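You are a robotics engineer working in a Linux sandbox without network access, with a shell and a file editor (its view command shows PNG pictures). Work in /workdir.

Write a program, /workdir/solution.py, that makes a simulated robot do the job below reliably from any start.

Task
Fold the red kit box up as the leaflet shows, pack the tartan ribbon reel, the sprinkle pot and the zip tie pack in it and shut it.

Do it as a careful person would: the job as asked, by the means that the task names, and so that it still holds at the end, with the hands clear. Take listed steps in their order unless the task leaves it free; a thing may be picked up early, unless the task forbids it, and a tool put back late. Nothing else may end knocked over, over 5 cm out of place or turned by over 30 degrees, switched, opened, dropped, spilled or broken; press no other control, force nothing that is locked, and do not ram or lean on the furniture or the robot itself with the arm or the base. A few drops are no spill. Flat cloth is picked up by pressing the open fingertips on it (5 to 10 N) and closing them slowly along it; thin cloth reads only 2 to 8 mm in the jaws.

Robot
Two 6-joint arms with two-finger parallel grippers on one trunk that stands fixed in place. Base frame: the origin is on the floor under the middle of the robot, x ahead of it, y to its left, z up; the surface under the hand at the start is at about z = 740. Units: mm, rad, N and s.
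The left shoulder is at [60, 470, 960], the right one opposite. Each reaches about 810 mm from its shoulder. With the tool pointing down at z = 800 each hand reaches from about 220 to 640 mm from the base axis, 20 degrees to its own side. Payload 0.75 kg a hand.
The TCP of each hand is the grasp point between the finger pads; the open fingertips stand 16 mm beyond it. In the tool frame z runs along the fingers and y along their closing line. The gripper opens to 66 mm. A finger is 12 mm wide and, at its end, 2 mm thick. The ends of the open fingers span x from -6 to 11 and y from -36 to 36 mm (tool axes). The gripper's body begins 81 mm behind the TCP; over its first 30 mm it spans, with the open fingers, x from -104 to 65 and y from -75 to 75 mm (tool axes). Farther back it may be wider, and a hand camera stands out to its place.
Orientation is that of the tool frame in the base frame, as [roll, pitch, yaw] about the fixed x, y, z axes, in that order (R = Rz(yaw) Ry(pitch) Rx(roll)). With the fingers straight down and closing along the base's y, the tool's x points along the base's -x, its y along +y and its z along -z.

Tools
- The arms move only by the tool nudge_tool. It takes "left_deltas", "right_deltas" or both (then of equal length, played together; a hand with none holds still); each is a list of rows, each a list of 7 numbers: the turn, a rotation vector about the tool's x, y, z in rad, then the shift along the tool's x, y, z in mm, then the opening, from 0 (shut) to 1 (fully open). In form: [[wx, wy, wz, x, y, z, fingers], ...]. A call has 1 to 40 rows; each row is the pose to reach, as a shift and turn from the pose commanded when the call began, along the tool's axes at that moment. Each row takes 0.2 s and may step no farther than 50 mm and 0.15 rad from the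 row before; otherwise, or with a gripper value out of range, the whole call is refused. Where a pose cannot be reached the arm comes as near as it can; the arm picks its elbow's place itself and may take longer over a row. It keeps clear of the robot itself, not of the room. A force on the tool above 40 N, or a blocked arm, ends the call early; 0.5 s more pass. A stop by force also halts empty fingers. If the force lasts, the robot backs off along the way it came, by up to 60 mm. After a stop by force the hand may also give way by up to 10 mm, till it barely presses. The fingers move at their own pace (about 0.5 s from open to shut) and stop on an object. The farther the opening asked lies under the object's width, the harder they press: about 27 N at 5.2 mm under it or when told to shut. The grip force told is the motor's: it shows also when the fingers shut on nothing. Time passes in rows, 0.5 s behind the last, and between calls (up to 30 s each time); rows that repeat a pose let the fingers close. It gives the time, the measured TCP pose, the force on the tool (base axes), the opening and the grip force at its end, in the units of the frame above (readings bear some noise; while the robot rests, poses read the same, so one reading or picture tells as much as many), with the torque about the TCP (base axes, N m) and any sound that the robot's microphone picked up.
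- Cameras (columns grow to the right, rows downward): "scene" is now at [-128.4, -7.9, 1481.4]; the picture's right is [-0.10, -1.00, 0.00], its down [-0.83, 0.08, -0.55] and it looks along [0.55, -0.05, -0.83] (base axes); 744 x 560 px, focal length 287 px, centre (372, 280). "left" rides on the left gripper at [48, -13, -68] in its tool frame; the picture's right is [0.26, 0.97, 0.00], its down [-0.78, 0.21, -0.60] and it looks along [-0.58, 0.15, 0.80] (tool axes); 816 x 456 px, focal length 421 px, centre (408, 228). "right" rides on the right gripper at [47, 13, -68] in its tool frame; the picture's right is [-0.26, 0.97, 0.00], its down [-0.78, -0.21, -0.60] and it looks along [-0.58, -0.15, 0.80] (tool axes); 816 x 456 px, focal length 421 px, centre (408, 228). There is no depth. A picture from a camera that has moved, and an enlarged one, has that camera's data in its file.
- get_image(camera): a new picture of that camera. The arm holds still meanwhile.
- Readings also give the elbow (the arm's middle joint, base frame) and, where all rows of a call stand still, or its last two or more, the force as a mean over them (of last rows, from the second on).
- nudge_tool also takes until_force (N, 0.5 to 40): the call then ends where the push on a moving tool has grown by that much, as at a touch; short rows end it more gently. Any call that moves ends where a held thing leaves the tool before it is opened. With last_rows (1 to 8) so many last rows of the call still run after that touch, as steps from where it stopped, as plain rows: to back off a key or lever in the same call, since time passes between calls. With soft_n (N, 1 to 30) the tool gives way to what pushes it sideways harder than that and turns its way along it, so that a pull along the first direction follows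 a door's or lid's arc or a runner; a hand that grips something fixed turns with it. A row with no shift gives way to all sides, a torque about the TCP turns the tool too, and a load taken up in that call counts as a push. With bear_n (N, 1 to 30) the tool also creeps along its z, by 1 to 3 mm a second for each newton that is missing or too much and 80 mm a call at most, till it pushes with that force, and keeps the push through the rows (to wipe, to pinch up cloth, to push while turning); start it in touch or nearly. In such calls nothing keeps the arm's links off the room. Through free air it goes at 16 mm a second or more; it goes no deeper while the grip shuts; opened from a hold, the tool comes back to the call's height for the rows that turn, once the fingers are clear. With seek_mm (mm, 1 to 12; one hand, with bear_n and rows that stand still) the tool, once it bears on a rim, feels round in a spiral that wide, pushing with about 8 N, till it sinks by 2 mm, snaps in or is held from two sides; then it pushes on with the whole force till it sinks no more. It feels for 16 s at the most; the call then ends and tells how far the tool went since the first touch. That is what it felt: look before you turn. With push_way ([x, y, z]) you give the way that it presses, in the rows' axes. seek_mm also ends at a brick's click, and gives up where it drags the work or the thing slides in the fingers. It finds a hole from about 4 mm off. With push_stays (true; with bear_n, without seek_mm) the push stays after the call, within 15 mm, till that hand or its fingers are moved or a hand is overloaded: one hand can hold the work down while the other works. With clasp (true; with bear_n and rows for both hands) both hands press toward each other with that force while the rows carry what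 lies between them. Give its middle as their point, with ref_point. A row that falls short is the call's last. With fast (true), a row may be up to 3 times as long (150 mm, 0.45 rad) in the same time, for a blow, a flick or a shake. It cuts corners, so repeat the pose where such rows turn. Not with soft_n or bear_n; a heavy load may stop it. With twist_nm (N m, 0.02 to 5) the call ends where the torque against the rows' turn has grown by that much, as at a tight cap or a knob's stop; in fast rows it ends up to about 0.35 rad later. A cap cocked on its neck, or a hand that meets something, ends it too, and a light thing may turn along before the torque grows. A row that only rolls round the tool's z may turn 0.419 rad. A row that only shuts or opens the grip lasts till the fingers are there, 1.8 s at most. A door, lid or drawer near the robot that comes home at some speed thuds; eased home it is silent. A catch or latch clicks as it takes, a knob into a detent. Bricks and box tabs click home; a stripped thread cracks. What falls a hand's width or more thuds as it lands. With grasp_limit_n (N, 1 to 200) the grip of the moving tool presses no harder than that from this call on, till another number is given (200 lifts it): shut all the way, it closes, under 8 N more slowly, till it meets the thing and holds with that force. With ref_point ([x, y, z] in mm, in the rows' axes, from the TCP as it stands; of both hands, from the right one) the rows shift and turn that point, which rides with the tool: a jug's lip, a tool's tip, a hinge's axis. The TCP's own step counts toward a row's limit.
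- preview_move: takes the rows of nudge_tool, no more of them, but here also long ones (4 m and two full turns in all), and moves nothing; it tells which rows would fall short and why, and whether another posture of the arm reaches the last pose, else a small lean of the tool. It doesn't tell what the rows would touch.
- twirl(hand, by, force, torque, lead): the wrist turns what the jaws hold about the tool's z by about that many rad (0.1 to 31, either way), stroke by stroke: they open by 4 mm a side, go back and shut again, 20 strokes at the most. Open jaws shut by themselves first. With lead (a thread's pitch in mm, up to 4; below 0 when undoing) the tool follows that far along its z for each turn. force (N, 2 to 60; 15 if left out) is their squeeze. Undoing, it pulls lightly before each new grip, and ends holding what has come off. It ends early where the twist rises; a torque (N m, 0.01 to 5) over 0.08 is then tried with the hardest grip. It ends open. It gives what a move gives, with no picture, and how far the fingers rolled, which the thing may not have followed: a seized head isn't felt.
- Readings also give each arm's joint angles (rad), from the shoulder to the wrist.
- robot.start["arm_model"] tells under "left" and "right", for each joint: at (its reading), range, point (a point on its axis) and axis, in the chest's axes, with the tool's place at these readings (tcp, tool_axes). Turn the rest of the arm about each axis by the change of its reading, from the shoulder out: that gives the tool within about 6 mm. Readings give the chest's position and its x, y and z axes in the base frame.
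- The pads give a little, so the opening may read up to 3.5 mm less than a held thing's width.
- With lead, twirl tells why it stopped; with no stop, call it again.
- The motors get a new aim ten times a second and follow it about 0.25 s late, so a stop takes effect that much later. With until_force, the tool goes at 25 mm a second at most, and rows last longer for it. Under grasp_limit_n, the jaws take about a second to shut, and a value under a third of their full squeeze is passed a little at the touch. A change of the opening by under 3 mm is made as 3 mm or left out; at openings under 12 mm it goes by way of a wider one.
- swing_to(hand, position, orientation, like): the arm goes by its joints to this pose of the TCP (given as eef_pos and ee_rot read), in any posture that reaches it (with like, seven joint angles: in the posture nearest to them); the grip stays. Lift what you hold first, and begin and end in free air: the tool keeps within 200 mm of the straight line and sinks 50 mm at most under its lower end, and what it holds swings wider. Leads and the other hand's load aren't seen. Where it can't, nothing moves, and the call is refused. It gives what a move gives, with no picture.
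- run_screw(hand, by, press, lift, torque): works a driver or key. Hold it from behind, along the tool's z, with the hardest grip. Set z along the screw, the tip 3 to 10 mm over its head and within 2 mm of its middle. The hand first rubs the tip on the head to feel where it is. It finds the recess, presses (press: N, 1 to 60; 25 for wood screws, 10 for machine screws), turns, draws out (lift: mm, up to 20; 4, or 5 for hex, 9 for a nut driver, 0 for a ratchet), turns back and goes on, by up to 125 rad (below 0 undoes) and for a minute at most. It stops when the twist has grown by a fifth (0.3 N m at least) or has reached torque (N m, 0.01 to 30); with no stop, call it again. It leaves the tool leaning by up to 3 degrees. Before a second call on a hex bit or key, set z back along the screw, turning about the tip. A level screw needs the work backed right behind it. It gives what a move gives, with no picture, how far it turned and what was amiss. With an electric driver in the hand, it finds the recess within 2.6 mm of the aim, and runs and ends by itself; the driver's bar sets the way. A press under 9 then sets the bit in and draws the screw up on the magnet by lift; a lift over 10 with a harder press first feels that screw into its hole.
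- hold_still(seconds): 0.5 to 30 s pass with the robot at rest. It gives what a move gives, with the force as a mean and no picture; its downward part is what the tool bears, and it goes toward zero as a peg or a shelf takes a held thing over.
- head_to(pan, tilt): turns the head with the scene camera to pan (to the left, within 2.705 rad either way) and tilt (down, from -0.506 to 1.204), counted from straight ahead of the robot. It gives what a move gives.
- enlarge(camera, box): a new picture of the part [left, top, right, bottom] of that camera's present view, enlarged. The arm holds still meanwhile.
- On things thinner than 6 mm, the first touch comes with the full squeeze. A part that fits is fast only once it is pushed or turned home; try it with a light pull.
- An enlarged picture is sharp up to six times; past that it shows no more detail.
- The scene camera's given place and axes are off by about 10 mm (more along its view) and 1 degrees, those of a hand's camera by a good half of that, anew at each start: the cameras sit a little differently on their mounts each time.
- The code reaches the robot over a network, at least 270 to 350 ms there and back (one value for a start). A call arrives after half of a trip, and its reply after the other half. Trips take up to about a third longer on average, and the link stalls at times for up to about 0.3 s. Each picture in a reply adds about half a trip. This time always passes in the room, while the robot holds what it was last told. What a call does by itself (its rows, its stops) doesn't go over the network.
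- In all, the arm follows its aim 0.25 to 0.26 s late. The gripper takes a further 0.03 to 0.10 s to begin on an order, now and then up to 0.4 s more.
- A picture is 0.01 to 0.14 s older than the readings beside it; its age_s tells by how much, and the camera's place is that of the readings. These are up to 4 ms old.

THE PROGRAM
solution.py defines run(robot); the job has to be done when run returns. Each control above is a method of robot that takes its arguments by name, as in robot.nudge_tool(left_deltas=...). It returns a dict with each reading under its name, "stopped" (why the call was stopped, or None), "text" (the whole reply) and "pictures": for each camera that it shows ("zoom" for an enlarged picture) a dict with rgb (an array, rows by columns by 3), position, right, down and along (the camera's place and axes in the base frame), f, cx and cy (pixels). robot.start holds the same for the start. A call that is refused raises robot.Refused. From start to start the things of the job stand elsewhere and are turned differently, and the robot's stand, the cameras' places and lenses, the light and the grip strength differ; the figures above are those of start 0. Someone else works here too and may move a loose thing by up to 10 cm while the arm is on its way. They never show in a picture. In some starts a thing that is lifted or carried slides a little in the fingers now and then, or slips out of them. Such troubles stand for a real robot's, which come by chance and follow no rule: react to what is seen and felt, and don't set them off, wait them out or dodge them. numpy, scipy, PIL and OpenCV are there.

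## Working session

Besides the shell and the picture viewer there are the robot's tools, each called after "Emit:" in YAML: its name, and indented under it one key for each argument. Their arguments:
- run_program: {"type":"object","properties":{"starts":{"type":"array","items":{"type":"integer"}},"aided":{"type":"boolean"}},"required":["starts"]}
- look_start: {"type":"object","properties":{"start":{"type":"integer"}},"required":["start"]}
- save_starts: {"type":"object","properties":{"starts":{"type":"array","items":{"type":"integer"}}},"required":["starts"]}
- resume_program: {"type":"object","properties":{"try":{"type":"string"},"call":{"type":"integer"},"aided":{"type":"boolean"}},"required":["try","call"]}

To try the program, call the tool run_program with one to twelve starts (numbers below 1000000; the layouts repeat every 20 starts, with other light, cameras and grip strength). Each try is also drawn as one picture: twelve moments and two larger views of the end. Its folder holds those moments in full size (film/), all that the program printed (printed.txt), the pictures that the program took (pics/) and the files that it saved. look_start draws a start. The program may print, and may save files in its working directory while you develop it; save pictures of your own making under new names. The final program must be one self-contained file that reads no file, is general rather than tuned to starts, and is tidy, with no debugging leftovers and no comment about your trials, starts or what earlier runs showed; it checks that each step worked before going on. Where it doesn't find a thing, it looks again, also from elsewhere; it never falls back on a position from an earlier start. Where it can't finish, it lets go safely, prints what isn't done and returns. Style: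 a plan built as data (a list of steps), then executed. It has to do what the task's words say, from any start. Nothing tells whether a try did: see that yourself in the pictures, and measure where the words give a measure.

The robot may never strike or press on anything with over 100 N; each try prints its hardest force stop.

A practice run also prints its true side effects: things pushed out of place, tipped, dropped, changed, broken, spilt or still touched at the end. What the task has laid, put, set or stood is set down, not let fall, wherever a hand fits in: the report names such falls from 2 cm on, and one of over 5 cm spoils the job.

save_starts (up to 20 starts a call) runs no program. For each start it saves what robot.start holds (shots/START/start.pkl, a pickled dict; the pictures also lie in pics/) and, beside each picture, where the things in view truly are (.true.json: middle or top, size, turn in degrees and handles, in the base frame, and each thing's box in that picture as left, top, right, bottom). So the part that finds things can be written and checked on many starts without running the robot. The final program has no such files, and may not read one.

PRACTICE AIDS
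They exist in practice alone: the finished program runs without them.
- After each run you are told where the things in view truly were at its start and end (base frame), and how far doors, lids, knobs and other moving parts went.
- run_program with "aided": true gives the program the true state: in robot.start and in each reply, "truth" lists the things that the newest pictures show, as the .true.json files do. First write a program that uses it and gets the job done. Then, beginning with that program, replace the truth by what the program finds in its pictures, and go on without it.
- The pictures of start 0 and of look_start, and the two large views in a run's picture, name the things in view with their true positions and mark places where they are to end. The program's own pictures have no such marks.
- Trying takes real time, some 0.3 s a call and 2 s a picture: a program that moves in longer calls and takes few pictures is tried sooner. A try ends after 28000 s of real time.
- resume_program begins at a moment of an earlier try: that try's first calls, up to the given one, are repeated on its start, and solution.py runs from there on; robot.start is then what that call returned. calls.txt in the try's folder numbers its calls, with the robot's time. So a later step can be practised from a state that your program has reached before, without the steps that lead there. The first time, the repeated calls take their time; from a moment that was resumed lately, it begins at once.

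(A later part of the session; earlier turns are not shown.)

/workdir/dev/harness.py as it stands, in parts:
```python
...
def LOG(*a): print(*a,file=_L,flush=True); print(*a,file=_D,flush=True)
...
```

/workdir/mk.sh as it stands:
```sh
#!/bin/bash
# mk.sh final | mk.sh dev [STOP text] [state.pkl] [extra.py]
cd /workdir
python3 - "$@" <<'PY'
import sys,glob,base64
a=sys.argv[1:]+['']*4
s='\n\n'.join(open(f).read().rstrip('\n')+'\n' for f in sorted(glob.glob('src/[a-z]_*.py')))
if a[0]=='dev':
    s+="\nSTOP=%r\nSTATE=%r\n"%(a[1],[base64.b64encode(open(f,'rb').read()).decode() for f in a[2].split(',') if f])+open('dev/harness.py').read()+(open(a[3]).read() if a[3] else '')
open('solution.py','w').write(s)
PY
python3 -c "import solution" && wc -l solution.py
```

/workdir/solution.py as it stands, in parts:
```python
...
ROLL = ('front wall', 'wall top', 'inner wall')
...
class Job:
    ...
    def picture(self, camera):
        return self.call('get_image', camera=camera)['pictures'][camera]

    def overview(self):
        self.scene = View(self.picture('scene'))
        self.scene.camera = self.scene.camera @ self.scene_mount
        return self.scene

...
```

```bash
cd /workdir; cat src/b_arm.py
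```

```text
# ---------------------------------------------------------------------------- the arms

SIGN = {'left': -1.0, 'right': 1.0}
OTHER = {'left': 'right', 'right': 'left'}
SHOULDER = {hand: np.array([60, -470 * s, 960.0]) for hand, s in SIGN.items()}
JOINT_LOW = np.array([-3.054, -1.815, 0.035, -3.054, -1.832, -3.054])
JOINT_HIGH = np.array([3.054, 1.221, 3.106, 3.054, 2.199, 3.054])
FLANGE = np.array([[0, 0, 1.0], [0, 1, 0], [-1, 0, 0]])
UPPER_ARM, CRANK, FOREARM, HAND = np.hypot(60, 300), np.arctan2(60, 300), 300.0, 200.0
FULL_GAP = 66.0
TIP_Z, TIP_X = 15.6, (-2.84, 7.06)

# How the soft joints fall short: sag per N m of weight, friction band, stiffness in N m/rad.
SAG = np.array([0, 2.85, 1.5, 9, 5, 0]) * 1e-3
BAND = np.array([3, 12.5, 8, 3, 5, 3.3]) * 1e-3
BAND_PER_LOAD = np.array([0, 1, 0, 0, 0, 0]) * 1e-3
STIFFNESS = np.array([150, 265, 227, 100, 150, 30.0])


def linkage(hand, q):
    """The tool's pose, and a point on each joint's axis and that axis."""
    s, shoulder = SIGN[hand], SHOULDER[hand]
    R0 = spin(UP, s * q[0])
    elbow = shoulder + R0 @ spin(Y, q[1]) @ (60, 0, 300)
    R2 = R0 @ spin(Y, q[1] + q[2] - np.pi / 2)
    wrist = elbow + FOREARM * R2[:, 0]
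    R3 = R2 @ spin(X, s * q[3])
    R5 = R3 @ spin(Y, q[4]) @ spin(X, s * q[5])
    points = np.array([shoulder, shoulder, elbow, wrist, wrist, wrist])
    axes = np.array([s * UP, R0[:, 1], R0[:, 1], s * R2[:, 0], R3[:, 1], s * R5[:, 0]])
    return pose(R5 @ FLANGE, wrist + HAND * R5[:, 0]), points, axes


def fk(hand, q):
    return linkage(hand, q)[0]


def ik(hand, T, near=None):
    """Joint angles (elbow up) for a tool pose, or None where it is out of reach."""
    s, d = SIGN[hand], T[:3, 3] - HAND * T[:3, 2] - SHOULDER[hand]
    out, far = np.hypot(d[0], d[1]), norm(d)
    if far > UPPER_ARM + FOREARM - 1:
        return None
    spread = np.clip((UPPER_ARM ** 2 + far ** 2 - FOREARM ** 2) / (2 * UPPER_ARM * far), -1, 1)
    upper = np.pi / 2 - np.arctan2(d[2], out) - np.arccos(spread)
    fore = np.arctan2(UPPER_ARM * np.cos(upper) - d[2], out - UPPER_ARM * np.sin(upper))
    swing = np.arctan2(d[1], d[0])
    M = (spin(UP, swing) @ spin(Y, fore)).T @ T[:3, :3] @ FLANGE.T
    rolls = s * np.arctan2((M[1, 0], M[0, 1]), (-M[2, 0], M[0, 2]))
    q = np.array([s * swing, upper - CRANK, fore - upper + CRANK + np.pi / 2,
                  rolls[0], np.arccos(np.clip(M[0, 0], -1, 1)), rolls[1]])
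    if near is None:
        return q
    flipped = q * (1, 1, 1, 1, -1, 1) - np.pi * np.sign(q) * (0, 0, 0, 1, 0, 1)
    return min(q, flipped, key=lambda option: np.abs(option - near).sum())


def margin(q):
    """How far a posture keeps from the joints' limits."""
    return -1 if q is None else min((q - JOINT_LOW).min(), (JOINT_HIGH - q).min())


def tip(gap=0, side=0):
    """A fingertip (side 1 or -1), or the point between the two, in the tool frame."""
    return np.array([np.mean(TIP_X), side * gap / 2, TIP_Z])


def jacobian(hand, q):
    T, points, axes = linkage(hand, q)
    return np.r_[np.cross(axes, apply(T, tip()) - points).T / 1000, axes.T]


def weight_torques(hand, q):
    T, points, axes = linkage(hand, q)
    torques = np.zeros(6)
    for kg, middle, joints in ((0.9, points[2], 2), (0.55, points[3], 4),
                               (0.9, apply(T, (-8, 0, -110)), 6)):
        levers = (np.cross(UP, middle - points) * axes).sum(1)
        torques[:joints] += 9.81e-3 * kg * levers[:joints]
    return torques


def hand_outline(hand):
    """Points on the hand's surface in the tool frame, and how each moves as the jaws open."""
    fingers = [(x, side * y, TIP_Z - d, side / 2) for d in (0, 10, 22, 36, 50, 66, 86)
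               for side in (1, -1) for x in (TIP_X[0] - .365 * min(d, 70), TIP_X[1] + .194 * d)
               for y in (.1 * d, 1.75 + .46 * min(d, 62))]
    rail = product((-25, 25), np.linspace(-75, 75, 7), (-76, -102), [0])
    camera = [(x, 13 * SIGN[hand] + y, z, 0) for x, z in ((38, -62), (65, -82), (60, -110))
              for y in (-22, 22)]
    motor = product((-104, -65), (-30, 30), (-90, -135), [0])
    return np.array([*fingers, *rail, *camera, *motor], float)


HAND_OUTLINE = {hand: hand_outline(hand) for hand in SIGN}


def hand_points(hand, gap):
    """The hand's outline at an opening; the first 24 points lie near the fingertips."""
    return HAND_OUTLINE[hand][:, :3] + HAND_OUTLINE[hand][:, 3:] * gap * Y


def arm_spheres(hand, q, gap):
    """Spheres (x, y, z, radius) that stand in for the hand and the forearm."""
    T, points, _ = linkage(hand, q)
    spheres = [(0, side * (gap / 2 + y), z, r) for side in (1, -1)
               for y, z, r in ((2, 8, 8), (7, -12, 14), (13, -35, 21), (17, -60, 27))]
    spheres += [(0, y, -88, 28) for y in (-55, -28, 0, 28, 55)]
    spheres += [(48, 13 * SIGN[hand], -84, 30), (-48, 0, -112, 32), (-80, 0, -112, 32),
                (0, 0, -125, 42), (0, 0, -165, 42), (0, 0, -205, 48)]
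    spheres = np.array(spheres, float)
    forearm = points[3] + np.outer((.15, .35, .55, .75, 1), points[2] - points[3])
    return np.r_[np.c_[apply(T, spheres[:, :3]), spheres[:, 3]], np.c_[forearm, [45] * 5]]


def sphere_gap(A, B):
    return (norm(A[:, None, :3] - B[None, :, :3]) - A[:, None, 3] - B[None, :, 3]).min()
```

```bash
cd /workdir; cat > dev/x_frontdbg.py <<'E'
_stroke=stroke; _rf=raise_front; _ON=[False]
def stroke(job,hand,keys,**o):
    if not(_ON[0] and hand=='left' and o.get('braced') and len(keys)>5): return _stroke(job,hand,keys,**o)
    cuts=(0,1,3,5,len(keys)) if len(keys)==10 else (0,1,2,4,8,len(keys))
    for a,b in zip(cuts,cuts[1:]):
        _stroke(job,hand,keys[a:b],**o)
        if b<=5 and job.attempt in(0,2): job.picture('left')
        if b>3: job.overview(); LOG('     true',*[round(_TR['A'][n],1) for n in ROLL])
def raise_front(job):
    _ON[0]=True
    try: _rf(job)
    finally: _ON[0]=False
E
./mk.sh dev tuck "" dev/x_frontdbg.py
```

```text
2586 solution.py
```

Emit:
run_program:
  starts: [188,159,88,168,199,148]
  aided: true

```text
start 188: the program ran to its end; ended at 712 s after 295 calls; force stops 0; side effects: kit box is still touched; picture: runs/157_start188/film.png
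truly, at the start (base frame, mm): red kit box middle [327.0, -245.0, 741.0], turned -177.0 degrees; tartan ribbon reel middle [508.0, 108.0, 756.0], turned 100.0 degrees; red kit box inside top [328.0, -247.0, 743.0], turned -177.0 degrees; sprinkle pot middle [424.0, 93.0, 757.0], turned 100.0 degrees; zip tie pack middle [340.0, 78.0, 754.0], turned 100.0 degrees; trims tray middle [419.0, 92.0, 746.0], turned 100.0 degrees; red kit box inner wall middle [317.0, -61.0, 741.0], turned to 0.0 degrees (shut 90.0, open 0.0); red kit box wall top middle [319.0, -89.0, 741.0], turned to -0.0 degrees (shut 90.0, open 0.0); towel middle [430.0, 283.0, 761.0], its own corners [[564.0, 297.0, 742.0], [491.0, 345.0, 741.0], [295.0, 219.0, 763.0], [421.0, 298.0, 783.0]], 21% lying open; red kit box front wall middle [321.0, -118.0, 741.0], turned to -0.0 degrees (shut 90.0, open 0.0); red kit box left side middle [449.0, -238.0, 741.0], turned to 0.0 degrees (shut 90.0, open 0.0); red kit box back wall middle [334.0, -372.0, 741.0], turned to -0.0 degrees (shut 90.0, open 0.0); red kit box left front ear middle [442.0, -111.0, 741.0], turned to -0.0 degrees (shut 90.0, open 0.0); red kit box left back ear middle [456.0, -365.0, 741.0], turned to 0.0 degrees (shut 90.0, open 0.0); leaflet middle [652.0, -277.0, 873.0], turned -84.0 degrees; red kit box right side middle [205.0, -252.0, 741.0], turned to 0.0 degrees (shut 90.0, open 0.0)
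truly, at the end (base frame, mm): red kit box middle [364.0, -245.0, 741.0], turned 176.0 degrees; tartan ribbon reel middle [508.0, 108.0, 756.0], turned 100.0 degrees; red kit box inside top [364.0, -247.0, 743.0], turned 176.0 degrees; sprinkle pot middle [424.0, 93.0, 757.0], turned 100.0 degrees; zip tie pack middle [340.0, 78.0, 754.0], turned 100.0 degrees; red kit box inner wall middle [376.0, -83.0, 797.0], turned to 1.4 degrees (shut 90.0, open 0.0); red kit box wall top middle [374.0, -101.0, 775.0], turned to 10.7 degrees (shut 90.0, open 0.0); red kit box left back ear middle [425.0, -347.0, 767.0], turned to 92.3 degrees (shut 90.0, open 0.0); red kit box left side middle [460.0, -252.0, 767.0], turned to 90.2 degrees (shut 90.0, open 0.0); red kit box back wall middle [355.0, -372.0, 741.0], turned to 0.0 degrees (shut 90.0, open 0.0); red kit box right back ear middle [288.0, -338.0, 769.0], turned to 89.5 degrees (shut 90.0, open 0.0); red kit box front wall middle [373.0, -123.0, 757.0], turned to 37.7 degrees (shut 90.0, open 0.0); red kit box right side middle [266.0, -238.0, 767.0], turned to 86.5 degrees (shut 90.0, open 0.0); red kit box right front ear middle [303.0, -139.0, 769.0], turned to 84.1 degrees (shut 90.0, open 0.0); red kit box left front ear middle [438.0, -150.0, 767.0], turned to 86.5 degrees (shut 90.0, open 0.0); trims tray middle [419.0, 92.0, 746.0], turned 100.0 degrees
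truly, parts that move: red kit box inner wall turns from 90 (shut) to 0 (open) degrees: 0 at the start, 0 to 14.2 on the way, 1.4 at the end; red kit box wall top turns from 90 (shut) to 0 (open) degrees: -0 at the start, -0.1 to 26.1 on the way, 10.7 at the end; red kit box front wall turns from 90 (shut) to 0 (open) degrees: -0 at the start, -0 to 77.7 on the way, 37.7 at the end; red kit box left side turns from 90 (shut) to 0 (open) degrees: 0 at the start, 0 to 162.4 on the way, 90.2 at the end; red kit box back wall turns from 90 (shut) to 0 (open) degrees: -0 at the start, -0.1 to -0 on the way, 0 at the end; red kit box left front ear turns from 90 (shut) to 0 (open) degrees: -0 at the start, -78.6 to 140.3 on the way, 86.5 at the end; red kit box left back ear turns from 90 (shut) to 0 (open) degrees: 0 at the start, -78.8 to 154.8 on the way, 92.3 at the end; red kit box right side turns from 90 (shut) to 0 (open) degrees: 0 at the start, 0 to 154.2 on the way, 86.5 at the end

start 159: the program ran to its end; ended at 612 s after 241 calls; force stops 0; side effects: kit box is still touched; picture: runs/157_start159/film.png
truly, at the start (base frame, mm): red kit box middle [439.0, -287.0, 741.0], turned 179.0 degrees; tartan ribbon reel middle [375.0, 73.0, 756.0], turned -87.0 degrees; red kit box inside top [439.0, -289.0, 743.0], turned 179.0 degrees; sprinkle pot middle [460.0, 77.0, 757.0], turned -87.0 degrees; zip tie pack middle [544.0, 81.0, 754.0], turned -87.0 degrees; red kit box right side middle [317.0, -284.0, 741.0], turned to 0.0 degrees (shut 90.0, open 0.0); red kit box right front ear middle [320.0, -156.0, 741.0], turned to -0.0 degrees (shut 90.0, open 0.0); trims tray middle [465.0, 77.0, 746.0], turned -87.0 degrees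; red kit box front wall middle [442.0, -160.0, 741.0], turned to -0.0 degrees (shut 90.0, open 0.0); red kit box wall top middle [443.0, -131.0, 741.0], turned to -0.0 degrees (shut 90.0, open 0.0); red kit box right back ear middle [314.0, -411.0, 741.0], turned to 0.0 degrees (shut 90.0, open 0.0); red kit box inner wall middle [444.0, -103.0, 741.0], turned to 0.0 degrees (shut 90.0, open 0.0); red kit box back wall middle [436.0, -414.0, 741.0], turned to -0.0 degrees (shut 90.0, open 0.0); red kit box left side middle [561.0, -290.0, 741.0], turned to 0.0 degrees (shut 90.0, open 0.0); towel middle [530.0, 283.0, 761.0], its own corners [[664.0, 297.0, 742.0], [591.0, 345.0, 741.0], [395.0, 219.0, 763.0], [521.0, 298.0, 783.0]], 21% lying open; red kit box left front ear middle [564.0, -163.0, 741.0], turned to -0.0 degrees (shut 90.0, open 0.0)
truly, at the end (base frame, mm): red kit box middle [353.0, -230.0, 741.0], turned 179.0 degrees; red kit box inside top [353.0, -231.0, 743.0], turned 179.0 degrees; zip tie pack middle [545.0, 81.0, 754.0], turned -87.0 degrees; red kit box right side middle [255.0, -229.0, 767.0], turned to 86.3 degrees (shut 90.0, open 0.0); red kit box right back ear middle [283.0, -327.0, 769.0], turned to 91.0 degrees (shut 90.0, open 0.0); red kit box inner wall middle [355.0, -67.0, 796.0], turned to 3.7 degrees (shut 90.0, open 0.0); red kit box wall top middle [354.0, -84.0, 773.0], turned to 15.7 degrees (shut 90.0, open 0.0); red kit box back wall middle [352.0, -357.0, 741.0], turned to 0.0 degrees (shut 90.0, open 0.0); red kit box right front ear middle [285.0, -129.0, 769.0], turned to 87.2 degrees (shut 90.0, open 0.0); red kit box front wall middle [354.0, -107.0, 756.0], turned to 34.7 degrees (shut 90.0, open 0.0); red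 kit box left back ear middle [421.0, -326.0, 768.0], turned to 94.6 degrees (shut 90.0, open 0.0); red kit box left side middle [450.0, -231.0, 767.0], turned to 88.8 degrees (shut 90.0, open 0.0); red kit box left front ear middle [422.0, -129.0, 768.0], turned to 84.8 degrees (shut 90.0, open 0.0); trims tray middle [465.0, 78.0, 746.0], turned -87.0 degrees; red kit box lid middle [351.0, -479.0, 741.0], turned to -0.0 degrees (shut 90.0, open 0.0); red kit box right lid wing middle [239.0, -481.0, 742.0], turned to 0.0 degrees (shut 90.0, open 0.0)
truly, parts that move: red kit box right side turns from 90 (shut) to 0 (open) degrees: 0 at the start, 0 to 152.5 on the way, 86.3 at the end; red kit box right front ear turns from 90 (shut) to 0 (open) degrees: -0 at the start, -46.3 to 146.8 on the way, 87.2 at the end; red kit box front wall turns from 90 (shut) to 0 (open) degrees: -0 at the start, -0 to 72.5 on the way, 34.7 at the end; red kit box wall top turns from 90 (shut) to 0 (open) degrees: -0 at the start, -0.1 to 35.3 on the way, 15.7 at the end; red kit box right back ear turns from 90 (shut) to 0 (open) degrees: 0 at the start, -46.8 to 107.2 on the way, 91 at the end; red kit box inner wall turns from 90 (shut) to 0 (open) degrees: 0 at the start, 0 to 15.5 on the way, 3.7 at the end; red kit box back wall turns from 90 (shut) to 0 (open) degrees: -0 at the start, -0.1 to -0 on the way, 0 at the end; red kit box left side turns from 90 (shut) to 0 (open) degrees: 0 at the start, 0 to 162.7 on the way, 88.8 at the end

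start 88: the program ran to its end; ended at 599 s after 239 calls; force stops 0; side effects: kit box is still touched; picture: runs/157_start88/film.png
truly, at the start (base frame, mm): red kit box middle [327.0, -245.0, 741.0], turned -177.0 degrees; tartan ribbon reel middle [508.0, 108.0, 756.0], turned 100.0 degrees; red kit box inside top [328.0, -247.0, 743.0], turned -177.0 degrees; sprinkle pot middle [424.0, 93.0, 757.0], turned 100.0 degrees; zip tie pack middle [340.0, 78.0, 754.0], turned 100.0 degrees; red kit box left side middle [449.0, -238.0, 741.0], turned to 0.0 degrees (shut 90.0, open 0.0); red kit box front wall middle [321.0, -118.0, 741.0], turned to -0.0 degrees (shut 90.0, open 0.0); red kit box left front ear middle [442.0, -111.0, 741.0], turned to -0.0 degrees (shut 90.0, open 0.0); red kit box wall top middle [319.0, -89.0, 741.0], turned to -0.0 degrees (shut 90.0, open 0.0); red kit box inner wall middle [317.0, -61.0, 741.0], turned to 0.0 degrees (shut 90.0, open 0.0); red kit box back wall middle [334.0, -372.0, 741.0], turned to -0.0 degrees (shut 90.0, open 0.0); red kit box right side middle [205.0, -252.0, 741.0], turned to 0.0 degrees (shut 90.0, open 0.0); trims tray middle [419.0, 92.0, 746.0], turned 100.0 degrees; red kit box left back ear middle [456.0, -365.0, 741.0], turned to 0.0 degrees (shut 90.0, open 0.0); leaflet middle [652.0, -277.0, 873.0], turned -84.0 degrees; red kit box right back ear middle [213.0, -378.0, 741.0], turned to 0.0 degrees (shut 90.0, open 0.0)
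truly, at the end (base frame, mm): red kit box middle [359.0, -245.0, 741.0], turned 172.0 degrees; tartan ribbon reel middle [508.0, 108.0, 756.0], turned 100.0 degrees; red kit box inside top [358.0, -247.0, 743.0], turned 172.0 degrees; sprinkle pot middle [424.0, 93.0, 757.0], turned 100.0 degrees; zip tie pack middle [340.0, 78.0, 754.0], turned 100.0 degrees; red kit box inner wall middle [382.0, -85.0, 797.0], turned to 6.2 degrees (shut 90.0, open 0.0); red kit box wall top middle [379.0, -102.0, 775.0], turned to 11.0 degrees (shut 90.0, open 0.0); red kit box left back ear middle [412.0, -350.0, 767.0], turned to 94.8 degrees (shut 90.0, open 0.0); red kit box left side middle [454.0, -259.0, 767.0], turned to 90.3 degrees (shut 90.0, open 0.0); red kit box back wall middle [340.0, -371.0, 741.0], turned to 0.0 degrees (shut 90.0, open 0.0); red kit box right back ear middle [275.0, -333.0, 769.0], turned to 88.8 degrees (shut 90.0, open 0.0); red kit box front wall middle [376.0, -124.0, 757.0], turned to 36.8 degrees (shut 90.0, open 0.0); red kit box right side middle [261.0, -231.0, 767.0], turned to 85.9 degrees (shut 90.0, open 0.0); red kit box left front ear middle [439.0, -156.0, 767.0], turned to 86.4 degrees (shut 90.0, open 0.0); red kit box right front ear middle [305.0, -136.0, 769.0], turned to 85.3 degrees (shut 90.0, open 0.0); trims tray middle [419.0, 92.0, 746.0], turned 100.0 degrees
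truly, parts that move: red kit box left side turns from 90 (shut) to 0 (open) degrees: 0 at the start, 0 to 162 on the way, 90.3 at the end; red kit box front wall turns from 90 (shut) to 0 (open) degrees: -0 at the start, -0 to 75.6 on the way, 36.8 at the end; red kit box left front ear turns from 90 (shut) to 0 (open) degrees: -0 at the start, -77.4 to 142 on the way, 86.4 at the end; red kit box wall top turns from 90 (shut) to 0 (open) degrees: -0 at the start, -0.1 to 26.9 on the way, 11 at the end; red kit box inner wall turns from 90 (shut) to 0 (open) degrees: 0 at the start, 0 to 18.4 on the way, 6.2 at the end; red kit box back wall turns from 90 (shut) to 0 (open) degrees: -0 at the start, -0.2 to -0 on the way, 0 at the end; red kit box right side turns from 90 (shut) to 0 (open) degrees: 0 at the start, 0 to 154.4 on the way, 85.9 at the end; red kit box left back ear turns from 90 (shut) to 0 (open) degrees: 0 at the start, -77.8 to 161.8 on the way, 94.8 at the end

start 168: the program ran to its end; ended at 686 s after 284 calls; force stops 0; side effects: kit box is still touched; picture: runs/157_start168/film.png
truly, at the start (base frame, mm): red kit box middle [328.0, -245.0, 741.0], turned -177.0 degrees; tartan ribbon reel middle [508.0, 108.0, 756.0], turned 100.0 degrees; red kit box inside top [328.0, -247.0, 743.0], turned -177.0 degrees; sprinkle pot middle [424.0, 93.0, 757.0], turned 100.0 degrees; zip tie pack middle [340.0, 78.0, 754.0], turned 100.0 degrees; red kit box left side middle [450.0, -238.0, 741.0], turned to 0.0 degrees (shut 90.0, open 0.0); red kit box left back ear middle [456.0, -365.0, 741.0], turned to 0.0 degrees (shut 90.0, open 0.0); trims tray middle [419.0, 92.0, 746.0], turned 100.0 degrees; red kit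 box back wall middle [335.0, -372.0, 741.0], turned to -0.0 degrees (shut 90.0, open 0.0); red kit box inner wall middle [317.0, -61.0, 741.0], turned to 0.0 degrees (shut 90.0, open 0.0); leaflet middle [652.0, -277.0, 873.0], turned -84.0 degrees; red kit box wall top middle [319.0, -89.0, 741.0], turned to -0.0 degrees (shut 90.0, open 0.0); red kit box left front ear middle [442.0, -111.0, 741.0], turned to -0.0 degrees (shut 90.0, open 0.0); red kit box front wall middle [321.0, -118.0, 741.0], turned to -0.0 degrees (shut 90.0, open 0.0); red kit box right side middle [206.0, -252.0, 741.0], turned to 0.0 degrees (shut 90.0, open 0.0); red kit box right back ear middle [213.0, -378.0, 741.0], turned to 0.0 degrees (shut 90.0, open 0.0)
truly, at the end (base frame, mm): red kit box middle [367.0, -244.0, 741.0], turned 177.0 degrees; tartan ribbon reel middle [508.0, 108.0, 756.0], turned 100.0 degrees; red kit box inside top [367.0, -245.0, 743.0], turned 177.0 degrees; sprinkle pot middle [424.0, 93.0, 757.0], turned 100.0 degrees; zip tie pack middle [340.0, 78.0, 754.0], turned 100.0 degrees; red kit box inner wall middle [377.0, -81.0, 797.0], turned to 1.4 degrees (shut 90.0, open 0.0); red kit box wall top middle [376.0, -99.0, 775.0], turned to 12.1 degrees (shut 90.0, open 0.0); red kit box left back ear middle [429.0, -344.0, 766.0], turned to 93.1 degrees (shut 90.0, open 0.0); red kit box left side middle [463.0, -249.0, 767.0], turned to 91.9 degrees (shut 90.0, open 0.0); red kit box right back ear middle [292.0, -337.0, 769.0], turned to 90.0 degrees (shut 90.0, open 0.0); red kit box back wall middle [360.0, -371.0, 741.0], turned to 0.0 degrees (shut 90.0, open 0.0); red kit box front wall middle [375.0, -122.0, 757.0], turned to 37.0 degrees (shut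 90.0, open 0.0); red kit box right side middle [269.0, -238.0, 767.0], turned to 85.7 degrees (shut 90.0, open 0.0); red kit box right front ear middle [304.0, -139.0, 769.0], turned to 84.9 degrees (shut 90.0, open 0.0); red kit box left front ear middle [439.0, -149.0, 766.0], turned to 89.2 degrees (shut 90.0, open 0.0); trims tray middle [419.0, 92.0, 746.0], turned 100.0 degrees
truly, parts that move: red kit box left side turns from 90 (shut) to 0 (open) degrees: 0 at the start, 0 to 162.7 on the way, 91.9 at the end; red kit box left back ear turns from 90 (shut) to 0 (open) degrees: 0 at the start, -78.8 to 156.4 on the way, 93.1 at the end; red kit box back wall turns from 90 (shut) to 0 (open) degrees: -0 at the start, -0.1 to -0 on the way, 0 at the end; red kit box inner wall turns from 90 (shut) to 0 (open) degrees: 0 at the start, 0 to 15 on the way, 1.4 at the end; red kit box wall top turns from 90 (shut) to 0 (open) degrees: -0 at the start, -0.1 to 28.4 on the way, 12.1 at the end; red kit box left front ear turns from 90 (shut) to 0 (open) degrees: -0 at the start, -78.8 to 154.3 on the way, 89.2 at the end; red kit box front wall turns from 90 (shut) to 0 (open) degrees: -0 at the start, -0 to 76.4 on the way, 37 at the end; red kit box right side turns from 90 (shut) to 0 (open) degrees: 0 at the start, 0 to 154.3 on the way, 85.7 at the end
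Trying to fold the left front ear: the hands find no postures for it.

start 199: the program ran to its end; ended at 574 s after 229 calls; force stops 0; side effects: kit box is still touched; picture: runs/157_start199/film.png
truly, at the start (base frame, mm): red kit box middle [439.0, -287.0, 741.0], turned 179.0 degrees; tartan ribbon reel middle [375.0, 73.0, 756.0], turned -87.0 degrees; red kit box inside top [439.0, -289.0, 743.0], turned 179.0 degrees; sprinkle pot middle [460.0, 77.0, 757.0], turned -87.0 degrees; zip tie pack middle [544.0, 81.0, 754.0], turned -87.0 degrees; red kit box back wall middle [436.0, -414.0, 741.0], turned to -0.0 degrees (shut 90.0, open 0.0); red kit box left side middle [561.0, -290.0, 741.0], turned to 0.0 degrees (shut 90.0, open 0.0); red kit box right side middle [317.0, -284.0, 741.0], turned to 0.0 degrees (shut 90.0, open 0.0); red kit box left back ear middle [558.0, -417.0, 741.0], turned to 0.0 degrees (shut 90.0, open 0.0); red kit box right back ear middle [314.0, -411.0, 741.0], turned to 0.0 degrees (shut 90.0, open 0.0); leaflet middle [708.0, -277.0, 873.0], turned -90.0 degrees; red kit box front wall middle [442.0, -160.0, 741.0], turned to -0.0 degrees (shut 90.0, open 0.0); red kit box lid middle [433.0, -536.0, 741.0], turned to 0.0 degrees (shut 90.0, open 0.0); red kit box wall top middle [443.0, -131.0, 741.0], turned to -0.0 degrees (shut 90.0, open 0.0); red kit box left front ear middle [564.0, -163.0, 741.0], turned to -0.0 degrees (shut 90.0, open 0.0); red kit box right front ear middle [320.0, -156.0, 741.0], turned to -0.0 degrees (shut 90.0, open 0.0)
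truly, at the end (base frame, mm): red kit box middle [353.0, -234.0, 741.0], turned -180.0 degrees; tartan ribbon reel middle [375.0, 73.0, 756.0], turned -87.0 degrees; red kit box inside top [353.0, -236.0, 743.0], turned -180.0 degrees; zip tie pack middle [544.0, 81.0, 754.0], turned -87.0 degrees; red kit box right side middle [255.0, -235.0, 767.0], turned to 86.7 degrees (shut 90.0, open 0.0); red kit box inner wall middle [352.0, -73.0, 796.0], turned to 7.6 degrees (shut 90.0, open 0.0); red kit box right back ear middle [283.0, -333.0, 769.0], turned to 89.6 degrees (shut 90.0, open 0.0); red kit box wall top middle [352.0, -88.0, 773.0], turned to 14.6 degrees (shut 90.0, open 0.0); red kit box back wall middle [353.0, -362.0, 741.0], turned to 0.0 degrees (shut 90.0, open 0.0); red kit box front wall middle [352.0, -112.0, 756.0], turned to 34.4 degrees (shut 90.0, open 0.0); red kit box right front ear middle [284.0, -134.0, 769.0], turned to 85.6 degrees (shut 90.0, open 0.0); red kit box left back ear middle [421.0, -331.0, 767.0], turned to 93.3 degrees (shut 90.0, open 0.0); red kit box left side middle [450.0, -234.0, 767.0], turned to 89.0 degrees (shut 90.0, open 0.0); red kit box left front ear middle [420.0, -134.0, 768.0], turned to 85.9 degrees (shut 90.0, open 0.0); trims tray middle [465.0, 77.0, 746.0], turned -87.0 degrees; red kit box lid middle [353.0, -484.0, 741.0], turned to -0.0 degrees (shut 90.0, open 0.0)
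truly, parts that move: red kit box back wall turns from 90 (shut) to 0 (open) degrees: -0 at the start, -0.1 to -0 on the way, 0 at the end; red kit box left side turns from 90 (shut) to 0 (open) degrees: 0 at the start, 0 to 162.5 on the way, 89 at the end; red kit box right side turns from 90 (shut) to 0 (open) degrees: 0 at the start, 0 to 152.4 on the way, 86.7 at the end; red kit box left back ear turns from 90 (shut) to 0 (open) degrees: 0 at the start, -78.8 to 157.8 on the way, 93.3 at the end; red kit box right back ear turns from 90 (shut) to 0 (open) degrees: 0 at the start, -46.4 to 113.9 on the way, 89.6 at the end; red kit box front wall turns from 90 (shut) to 0 (open) degrees: -0 at the start, -0 to 71.5 on the way, 34.4 at the end; red kit box lid turns from 90 (shut) to 0 (open) degrees: 0 at the start, 0 to 0.1 on the way, -0 at the end; red kit box wall top turns from 90 (shut) to 0 (open) degrees: -0 at the start, -0.1 to 33.2 on the way, 14.6 at the end

start 148: the program ran to its end; ended at 709 s after 274 calls; force stops 0; side effects: kit box is still touched; picture: runs/157_start148/film.png
truly, at the start (base frame, mm): red kit box middle [327.0, -245.0, 741.0], turned -177.0 degrees; tartan ribbon reel middle [508.0, 108.0, 756.0], turned 100.0 degrees; red kit box inside top [328.0, -247.0, 743.0], turned -177.0 degrees; sprinkle pot middle [424.0, 93.0, 757.0], turned 100.0 degrees; zip tie pack middle [340.0, 78.0, 754.0], turned 100.0 degrees; red kit box left side middle [449.0, -238.0, 741.0], turned to 0.0 degrees (shut 90.0, open 0.0); trims tray middle [419.0, 92.0, 746.0], turned 100.0 degrees; red kit box back wall middle [334.0, -372.0, 741.0], turned to -0.0 degrees (shut 90.0, open 0.0); red kit box front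 wall middle [321.0, -118.0, 741.0], turned to -0.0 degrees (shut 90.0, open 0.0); red kit box right side middle [205.0, -252.0, 741.0], turned to 0.0 degrees (shut 90.0, open 0.0); red kit box inner wall middle [317.0, -61.0, 741.0], turned to 0.0 degrees (shut 90.0, open 0.0); red kit box wall top middle [319.0, -89.0, 741.0], turned to -0.0 degrees (shut 90.0, open 0.0); red kit box left back ear middle [456.0, -365.0, 741.0], turned to 0.0 degrees (shut 90.0, open 0.0); red kit box left front ear middle [442.0, -111.0, 741.0], turned to -0.0 degrees (shut 90.0, open 0.0); red kit box right back ear middle [213.0, -378.0, 741.0], turned to 0.0 degrees (shut 90.0, open 0.0); leaflet middle [652.0, -277.0, 873.0], turned -84.0 degrees
truly, at the end (base frame, mm): red kit box middle [355.0, -243.0, 741.0], turned 180.0 degrees; red kit box inside top [355.0, -245.0, 743.0], turned 180.0 degrees; sprinkle pot middle [424.0, 93.0, 757.0], turned 100.0 degrees; zip tie pack middle [340.0, 78.0, 754.0], turned 100.0 degrees; red kit box inner wall middle [357.0, -81.0, 796.0], turned to 3.5 degrees (shut 90.0, open 0.0); red kit box wall top middle [357.0, -98.0, 774.0], turned to 15.3 degrees (shut 90.0, open 0.0); red kit box right side middle [259.0, -243.0, 767.0], turned to 89.8 degrees (shut 90.0, open 0.0); red kit box right back ear middle [287.0, -341.0, 767.0], turned to 90.0 degrees (shut 90.0, open 0.0); red kit box back wall middle [355.0, -371.0, 741.0], turned to 0.0 degrees (shut 90.0, open 0.0); red kit box front wall middle [356.0, -121.0, 756.0], turned to 35.2 degrees (shut 90.0, open 0.0); red kit box left back ear middle [423.0, -340.0, 767.0], turned to 94.3 degrees (shut 90.0, open 0.0); red kit box left side middle [452.0, -244.0, 767.0], turned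 to 90.7 degrees (shut 90.0, open 0.0); red kit box right front ear middle [289.0, -142.0, 767.0], turned to 85.6 degrees (shut 90.0, open 0.0); red kit box left front ear middle [423.0, -144.0, 767.0], turned to 86.8 degrees (shut 90.0, open 0.0); trims tray middle [419.0, 92.0, 746.0], turned 100.0 degrees; red kit box lid middle [354.0, -493.0, 741.0], turned to -0.0 degrees (shut 90.0, open 0.0)
truly, parts that move: red kit box left side turns from 90 (shut) to 0 (open) degrees: 0 at the start, 0 to 162.6 on the way, 90.7 at the end; red kit box back wall turns from 90 (shut) to 0 (open) degrees: -0 at the start, -0.1 to 0.1 on the way, 0 at the end; red kit box front wall turns from 90 (shut) to 0 (open) degrees: -0 at the start, -0 to 72.1 on the way, 35.2 at the end; red kit box right side turns from 90 (shut) to 0 (open) degrees: 0 at the start, 0 to 161.5 on the way, 89.8 at the end; red kit box inner wall turns from 90 (shut) to 0 (open) degrees: 0 at the start, 0 to 15.3 on the way, 3.5 at the end; red kit box wall top turns from 90 (shut) to 0 (open) degrees: -0 at the start, -0.1 to 34.2 on the way, 15.3 at the end; red kit box left back ear turns from 90 (shut) to 0 (open) degrees: 0 at the start, -78.8 to 157.8 on the way, 94.3 at the end; red kit box left front ear turns from 90 (shut) to 0 (open) degrees: -0 at the start, -78.8 to 142.6 on the way, 86.8 at the end
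```

```bash
cd /workdir; for s in 188 159 88 168 199 148; do echo == $s; awk '/RAISE THE FRONT/{on=1} on' runs/157_start$s/detail.txt | grep -v "^  look.*[0-9]$" | cut -c1-200 | grep -E "RAISE|plan|slide|true|\| l.*\| r|!!" | sed -E 's/\| r[0-9]+ at.*//' | head -40; done
```

```text
== 188
RAISE THE FRONT WALL try 0 call 196 t 533
  slide 196 370 -248 170.4 -> 350 -246 180.0 ['l(55,-180)', 'r(-55,230)']
203 nudg t552 | l6 at 55 -179 4 short -2 3 1 push 0 0 -11 F 7 -10 19 gap 0 grip 19.0 
204 nudg t554 | l6 at 91 -172 4 short 10 8 0 push 0 0 -11 F -11 8 2 gap 0 grip 18.4 
206 nudg t557 | l7 at 67 -180 28 short 1 2 2 push 0 0 0 F -3 7 -6 gap 0 grip 18.7 
  plan 206 l 7.8 (0,12,-1,14,34) r 0.4 (0,30) cpu 2.5
212 nudg t571 | l26 at -4 -185 39 short 1 0 0 push 0 0 0 F -2 4 3 gap 62 grip 0.1 
213 nudg t573 | l8 at -3 -187 8 short -0 3 -1 push 0 0 -3 F 8 -10 13 gap 62 grip 0.9 
215 nudg t576 | l6 at -2 -176 8 short -1 -2 -1 push -0 15 -2 F 4 -19 5 gap 64 grip 6.1 
217 nudg t578 | l6 at -2 -175 10 short -1 -2 3 push 0 14 -0 F -5 -8 -7 gap 65 grip 7.2 
     true 0.0 -0.1 -0.0
220 nudg t584 | l19 at 8 -150 47 short -11 -9 2 push -0 9 -4 F 11 -19 2 gap 62 grip 0.1 
     true 0.0 -0.1 -0.0
222 nudg t587 | l9 at -4 -185 38 short 1 0 1 push 0 0 0 F -11 16 -5 gap 62 grip 0.0 
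224 nudg t589 | l1 at -4 -184 39 short 1 0 0 push 0 0 0 F -5 8 -5 gap 62 grip 0.1 
225 nudg t591 | l8 at -2 -190 8 short -2 6 -1 push 0 0 -3 F 11 -16 15 gap 63 grip 2.3 
227 nudg t594 | l6 at -1 -175 8 short -2 -2 -1 push 0 12 -2 F 4 -19 6 gap 64 grip 6.5 
229 nudg t596 | l6 at -2 -175 10 short -2 -2 3 push 0 11 0 F -4 -5 -6 gap 64 grip 6.2 
     true 0.0 -0.0 -0.0
232 nudg t602 | l19 at 6 -150 50 short -9 -9 -0 push -0 8 -3 F 12 -18 1 gap 62 grip 0.0 
     true 0.0 -0.0 -0.0
234 nudg t605 | l8 at -3 -183 40 short -0 -1 -1 push 0 0 0 F -11 16 -5 gap 62 grip 0.2 
236 nudg t607 | l1 at -3 -184 40 short 0 -1 -1 push 0 0 0 F -9 12 -6 gap 62 grip 0.1 
237 nudg t609 | l8 at -3 -187 7 short -1 3 -0 push 0 0 -3 F 12 -16 13 gap 62 grip 1.0 
239 nudg t612 | l6 at -5 -175 8 short 1 -3 -1 push -0 17 -2 F 8 -30 6 gap 65 grip 9.0 
241 nudg t615 | l6 at -3 -175 8 short -0 -2 5 push -0 16 -0 F -18 10 -8 gap 64 grip 7.1 
     true 0.1 -0.0 -0.0
244 nudg t621 | l19 at 9 -149 46 short -13 -9 4 push -0 9 -5 F 10 -16 2 gap 62 grip 0.0 
     true 0.0 -0.0 -0.0
246 nudg t624 | l9 at -3 -183 38 short -0 -2 1 push 0 0 0 F -11 16 -5 gap 62 grip 0.1 
248 nudg t626 | l1 at -3 -184 38 short -0 -1 1 push 0 0 0 F 3 -1 -1 gap 62 grip 0.0 
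249 nudg t628 | l8 at -1 -187 8 short -2 2 -1 push 0 0 -3 F 4 -4 14 gap 62 grip 1.0 
251 nudg t630 | l6 at -2 -175 8 short -1 -2 -1 push 0 14 -2 F 9 -26 5 gap 64 grip 6.1 
253 nudg t633 | l6 at -2 -175 9 short -1 -2 3 push -0 13 -0 F -10 2 -7 gap 65 grip 7.4 
     true 0.1 -0.0 -0.0
256 nudg t639 | l19 at 7 -150 48 short -10 -9 2 push 0 8 -4 F 9 -15 1 gap 62 grip 0.0 
     true 0.0 -0.0 -0.0
258 nudg t642 | l8 at -4 -182 39 short 1 -2 0 push 0 0 0 F -11 17 -5 gap 62 grip 0.0 
260 nudg t645 | l8 at -1 -191 57 short -1 0 1 push 0 0 0 F -10 12 -4 gap 62 grip 0.1 
261 nudg t647 | l8 at -1 -191 18 short 0 1 -1 push 0 0 -3 F 12 -13 14 gap 62 grip 0.0 
== 159
RAISE THE FRONT WALL try 0 call 200 t 534
  slide 200 377 -225 177.0 -> 350 -234 180.0 ['l(55,-180)', 'r(-55,230)']
206 nudg t552 | l6 at 53 -177 3 short 1 1 2 push 0 0 -11 F -5 5 18 gap 0 grip 25.1 
207 nudg t554 | l4 at 81 -169 3 short 8 7 1 push 0 0 -11 F -10 11 2 gap 0 grip 24.8 
209 nudg t555 | l1 at 67 -173 4 short 7 7 1 push 0 0 -11 F -6 5 3 gap 0 grip 25.0 
211 nudg t558 | l6 at 59 -180 27 short 0 4 3 push 0 0 0 F -1 1 -5 gap 0 grip 25.1 
  plan 211 l 3.3 (53,0,-1,4.5,34) r 1.1 (45,30) cpu 2.6
217 nudg t571 | l19 at 51 -187 35 short 2 -0 -1 push 0 0 0 F -0 3 4 gap 62 grip 0.1 
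218 nudg t573 | l8 at 53 -190 0 short 0 3 1 push 0 0 -3 F 0 1 10 gap 62 grip 0.2 
220 nudg t576 | l6 at 54 -180 1 short -1 -0 0 push -0 15 -2 F 5 -23 2 gap 64 grip 7.3 
222 nudg t578 | l6 at 54 -179 5 short -1 -1 2 push 0 14 -0 F -8 4 -5 gap 65 grip 8.8 
     true 2.2 -0.0 0.0
225 nudg t584 | l19 at 54 -160 47 short -1 -0 -1 push -0 8 -4 F 8 -25 4 gap 63 grip 3.0 
     true 1.2 35.3 15.5
227 nudg t587 | l9 at 54 -187 33 short -1 0 0 push 0 0 0 F -8 17 -4 gap 62 grip 0.0 
229 nudg t591 | l9 at 54 -195 57 short -1 1 0 push 0 0 0 F -6 10 -4 gap 62 grip 0.1 
230 nudg t593 | l8 at 53 -196 17 short -0 2 -1 push 0 0 -3 F 9 -12 13 gap 62 grip 1.2 
232 nudg t596 | l5 at 57 -178 20 short -4 -6 -4 push 0 8 -2 F 4 -8 5 gap 62 grip 0.0 
234 nudg t600 | l14 at 54 -166 63 short -1 -9 -9 push -0 6 5 F 0 -0 -8 gap 62 grip 0.5 
     true 12.8 24.4 7.7
237 nudg t606 | l21 at 54 -78 111 short -1 -2 -4 push 0 4 -0 F 6 -17 1 gap 62 grip 0.7 
     true 72.5 28.7 10.3
239 nudg t610 | l15 at 53 -198 65 short 0 1 2 push 0 0 0 F -7 10 -6 gap 62 grip 0.0 
     true 34.7 15.7 3.7
== 88
RAISE THE FRONT WALL try 0 call 208 t 542
  plan 208 l 8.1 (0,12,1,14,34) r 0.4 (0,30) cpu 1.2
215 nudg t559 | l22 at -4 -185 40 short 0 0 -0 push 0 0 0 F 0 1 3 gap 63 grip 0.1 
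216 nudg t561 | l8 at -3 -187 8 short -1 2 -1 push 0 0 -3 F 0 1 14 gap 63 grip 1.6 
218 nudg t564 | l6 at -2 -175 8 short -1 -2 -1 push -0 15 -2 F 11 -29 5 gap 64 grip 7.0 
220 nudg t566 | l6 at -2 -175 9 short -1 -2 3 push 0 14 -0 F -0 -15 -6 gap 64 grip 6.0 
     true 0.0 0.0 0.0
223 nudg t572 | l19 at -3 -159 49 short -1 0 0 push -0 9 -4 F 14 -26 5 gap 63 grip 4.5 
     true 0.7 26.9 18.4
225 nudg t576 | l9 at -3 -183 38 short 0 -1 1 push 0 0 0 F -14 16 -5 gap 62 grip 0.0 
227 nudg t578 | l8 at -1 -190 57 short 0 -0 1 push 0 0 0 F -13 11 -5 gap 62 grip 0.2 
228 nudg t581 | l8 at -1 -192 19 short 0 1 -2 push 0 0 -3 F 12 -12 12 gap 62 grip 0.0 
230 nudg t583 | l5 at 8 -173 19 short -9 -9 -2 push 0 8 -2 F 10 -12 4 gap 62 grip 0.4 
232 nudg t587 | l13 at 2 -163 61 short -4 -10 -8 push -0 6 5 F 1 -2 -7 gap 62 grip 0.5 
     true 14.6 19.0 11.0
235 nudg t593 | l21 at 2 -78 108 short -3 -3 -3 push -0 4 -0 F 15 -21 1 gap 62 grip 0.5 
     true 75.6 20.0 11.7
237 nudg t598 | l16 at -1 -193 67 short -0 -0 1 push 0 0 0 F -10 11 -6 gap 62 grip 0.0 
     true 36.8 11.0 6.2
== 168
RAISE THE FRONT WALL try 0 call 208 t 555
  slide 208 372 -246 170.7 -> 350 -246 180.0 ['l(55,-180)', 'r(-55,230)']
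215 nudg t574 | l6 at 53 -177 4 short -1 1 1 push 0 0 -11 F 1 -2 18 gap 0 grip 24.2 
216 nudg t576 | l6 at 92 -171 4 short 8 9 0 push 0 0 -11 F -13 11 3 gap 0 grip 24.5 
218 nudg t579 | l7 at 69 -178 28 short 0 0 2 push 0 0 0 F -5 10 -5 gap 0 grip 24.2 
  plan 218 l 7.7 (0,12,-1,14,34) r 0.3 (0,30) cpu 2.6
224 nudg t593 | l26 at -4 -185 38 short 0 0 1 push 0 0 0 F -0 -0 3 gap 62 grip 0.2 
225 nudg t595 | l8 at -3 -187 8 short -0 3 -1 push 0 0 -3 F 6 -9 12 gap 62 grip 0.1 
227 nudg t598 | l6 at -2 -175 9 short -1 -2 -2 push -0 15 -2 F 12 -33 6 gap 64 grip 7.3 
229 nudg t600 | l6 at -2 -175 10 short -1 -2 3 push -0 14 -0 F -10 1 -8 gap 64 grip 7.8 
     true 0.4 -0.0 0.0
232 nudg t606 | l19 at 8 -150 47 short -11 -9 2 push -0 9 -4 F 10 -18 2 gap 62 grip 0.1 
     true 0.1 -0.0 0.0
234 nudg t609 | l9 at -3 -184 40 short -0 -0 -1 push 0 0 0 F -11 17 -4 gap 62 grip 0.1 
236 nudg t611 | l1 at -3 -184 41 short 0 -0 -1 push 0 0 0 F 6 -8 -2 gap 62 grip 0.0 
237 nudg t613 | l8 at -2 -187 9 short -2 2 -1 push 0 0 -3 F 5 -8 11 gap 62 grip 0.7 
239 nudg t616 | l6 at -3 -176 9 short -1 -2 -2 push -0 12 -2 F 7 -22 6 gap 64 grip 5.7 
241 nudg t618 | l6 at -2 -176 11 short -2 -2 2 push -0 11 0 F -4 -7 -6 gap 64 grip 6.2 
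     true 0.0 -0.1 0.0
244 nudg t624 | l19 at 6 -151 49 short -9 -8 1 push 0 8 -3 F 10 -19 0 gap 62 grip 0.1 
     true 0.0 -0.1 0.0
246 nudg t627 | l8 at -4 -184 39 short 0 -0 1 push 0 0 0 F -9 13 -6 gap 62 grip 0.1 
248 nudg t629 | l1 at -4 -185 39 short 1 0 0 push 0 0 0 F -8 12 -4 gap 62 grip 0.0 
249 nudg t631 | l8 at -2 -186 8 short -1 2 -1 push 0 0 -3 F 2 -1 13 gap 62 grip 1.3 
251 nudg t634 | l6 at -4 -175 9 short 0 -2 -2 push -0 17 -2 F -2 -16 3 gap 64 grip 8.6 
253 nudg t636 | l6 at -4 -175 10 short 0 -2 3 push -0 16 -0 F -1 -14 -7 gap 64 grip 8.4 
     true 0.0 -0.1 0.0
256 nudg t642 | l19 at 10 -149 47 short -13 -10 3 push 0 9 -5 F 10 -18 2 gap 62 grip 0.0 
     true 0.0 -0.1 -0.0
258 nudg t645 | l9 at -3 -183 38 short -0 -2 1 push 0 0 0 F -10 17 -4 gap 62 grip 0.1 
260 nudg t646 | l1 at -3 -183 39 short 0 -1 0 push 0 0 0 F 4 -5 -3 gap 62 grip 0.1 
261 nudg t649 | l8 at -2 -187 9 short -1 2 -1 push 0 0 -3 F 2 -2 13 gap 62 grip 1.0 
263 nudg t652 | l6 at -4 -176 9 short 0 -2 -2 push -0 14 -2 F 10 -29 6 gap 64 grip 7.3 
265 nudg t654 | l6 at -3 -176 10 short 0 -2 3 push 0 13 -0 F -4 -8 -7 gap 64 grip 6.6 
     true 0.8 -0.0 -0.0
268 nudg t660 | l19 at -4 -160 50 short 0 2 -1 push 0 8 -4 F 11 -25 5 gap 63 grip 3.9 
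     true 2.7 28.4 15.0
270 nudg t663 | l8 at -3 -183 39 short 0 -1 0 push 0 0 0 F -11 17 -5 gap 62 grip 0.1 
272 nudg t666 | l8 at -1 -192 58 short 0 1 -1 push 0 0 0 F -8 10 -4 gap 62 grip 0.1 
273 nudg t668 | l8 at -1 -193 19 short 0 2 -2 push 0 0 -3 F 11 -13 13 gap 62 grip 1.0 
== 199
RAISE THE FRONT WALL try 0 call 188 t 500
  slide 188 380 -226 179.0 -> 350 -234 179.0 ['r(0,30)']
  plan 199 l 3.4 (53,0,1,4.5,34) r 0.9 (45,30) cpu 2.5
205 nudg t534 | l18 at 54 -188 33 short -1 1 1 push 0 0 0 F -1 2 4 gap 62 grip 0.1 
206 nudg t536 | l8 at 55 -189 1 short -2 3 1 push 0 0 -3 F -1 1 12 gap 63 grip 2.0 
208 nudg t539 | l6 at 56 -179 1 short -3 -1 0 push 0 15 -2 F 5 -23 3 gap 65 grip 6.6 
210 nudg t541 | l6 at 56 -178 5 short -3 -2 2 push 0 14 -0 F 2 -19 -6 gap 66 grip 8.2 
     true 2.4 0.0 0.1
213 nudg t547 | l19 at 56 -158 47 short -3 -2 -1 push -0 8 -4 F 8 -25 5 gap 64 grip 4.6 
     true -0.0 33.2 20.4
215 nudg t550 | l9 at 53 -186 33 short -0 -0 1 push 0 0 0 F -8 18 -4 gap 62 grip 0.1 
217 nudg t554 | l9 at 54 -194 56 short -1 0 1 push 0 0 0 F -7 9 -6 gap 62 grip 0.1 
218 nudg t556 | l8 at 53 -195 17 short -0 1 -1 push 0 0 -3 F 7 -11 13 gap 62 grip 0.2 
220 nudg t558 | l5 at 58 -178 20 short -5 -7 -4 push -0 8 -2 F 3 -6 4 gap 62 grip 0.0 
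222 nudg t562 | l14 at 54 -167 63 short -1 -8 -9 push 0 6 5 F -0 0 -8 gap 62 grip 0.9 
     true 11.8 22.0 11.4
225 nudg t569 | l21 at 54 -77 111 short -1 -2 -4 push 0 4 -0 F 8 -17 1 gap 62 grip 0.6 
     true 71.5 27.1 14.7
227 nudg t573 | l15 at 54 -197 66 short -1 -0 1 push 0 0 0 F -5 10 -5 gap 62 grip 0.0 
     true 34.4 14.6 7.6
== 148
RAISE THE FRONT WALL try 0 call 233 t 629
  slide 233 370 -249 170.4 -> 350 -246 180.0 ['l(55,-180)', 'r(-55,230)']
239 nudg t645 | l6 at 52 -177 4 short 0 1 0 push 0 0 -11 F -8 9 17 gap 0 grip 25.4 
240 nudg t647 | l6 at 91 -172 5 short 10 8 -0 push 0 0 -11 F -14 11 4 gap 0 grip 25.6 
242 nudg t649 | l2 at 85 -172 5 short 9 8 0 push 0 0 -11 F -9 7 2 gap 0 grip 25.9 
244 nudg t652 | l7 at 72 -180 25 short -1 3 4 push 0 0 0 F -0 0 -6 gap 0 grip 25.7 
  plan 244 l 6.4 (20,12,1,4.5,34) r 0.8 (20,30) cpu 2.4
250 nudg t668 | l11 at 16 -186 32 short -1 3 2 push 0 0 0 F 5 -8 2 gap 62 grip 0.1 
251 nudg t670 | l8 at 17 -187 3 short -1 3 -0 push 0 0 -3 F 9 -15 11 gap 62 grip 0.6 
253 nudg t673 | l6 at 17 -176 3 short -2 -1 -1 push 0 15 -2 F 10 -35 5 gap 64 grip 7.6 
255 nudg t675 | l6 at 17 -175 7 short -2 -2 1 push -0 14 -0 F -8 1 -5 gap 65 grip 9.2 
     true 1.5 0.8 0.6
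258 nudg t681 | l19 at 17 -158 44 short -1 0 0 push 0 9 -4 F 10 -30 6 gap 64 grip 4.7 
     true -0.0 34.2 15.3
260 nudg t684 | l9 at 15 -184 33 short 1 0 1 push 0 0 0 F -9 21 -4 gap 62 grip 0.0 
262 nudg t688 | l10 at 19 -191 56 short -0 0 2 push 0 0 0 F -7 12 -6 gap 62 grip 0.1 
263 nudg t690 | l8 at 17 -191 18 short 2 0 -2 push 0 0 -3 F 3 -7 11 gap 62 grip 1.2 
265 nudg t693 | l5 at 26 -176 20 short -7 -6 -3 push 0 8 -2 F 6 -9 4 gap 62 grip 0.0 
267 nudg t697 | l13 at 21 -165 61 short -3 -8 -8 push 0 6 5 F 0 -2 -8 gap 62 grip 0.5 
     true 13.5 24.1 7.5
270 nudg t703 | l21 at 20 -80 108 short -2 -1 -3 push 0 4 -0 F 9 -21 2 gap 62 grip 0.7 
     true 72.1 27.5 9.6
272 nudg t708 | l15 at 20 -195 67 short -1 1 1 push 0 0 0 F -6 10 -6 gap 62 grip 0.0 
     true 35.2 15.3 3.5
```

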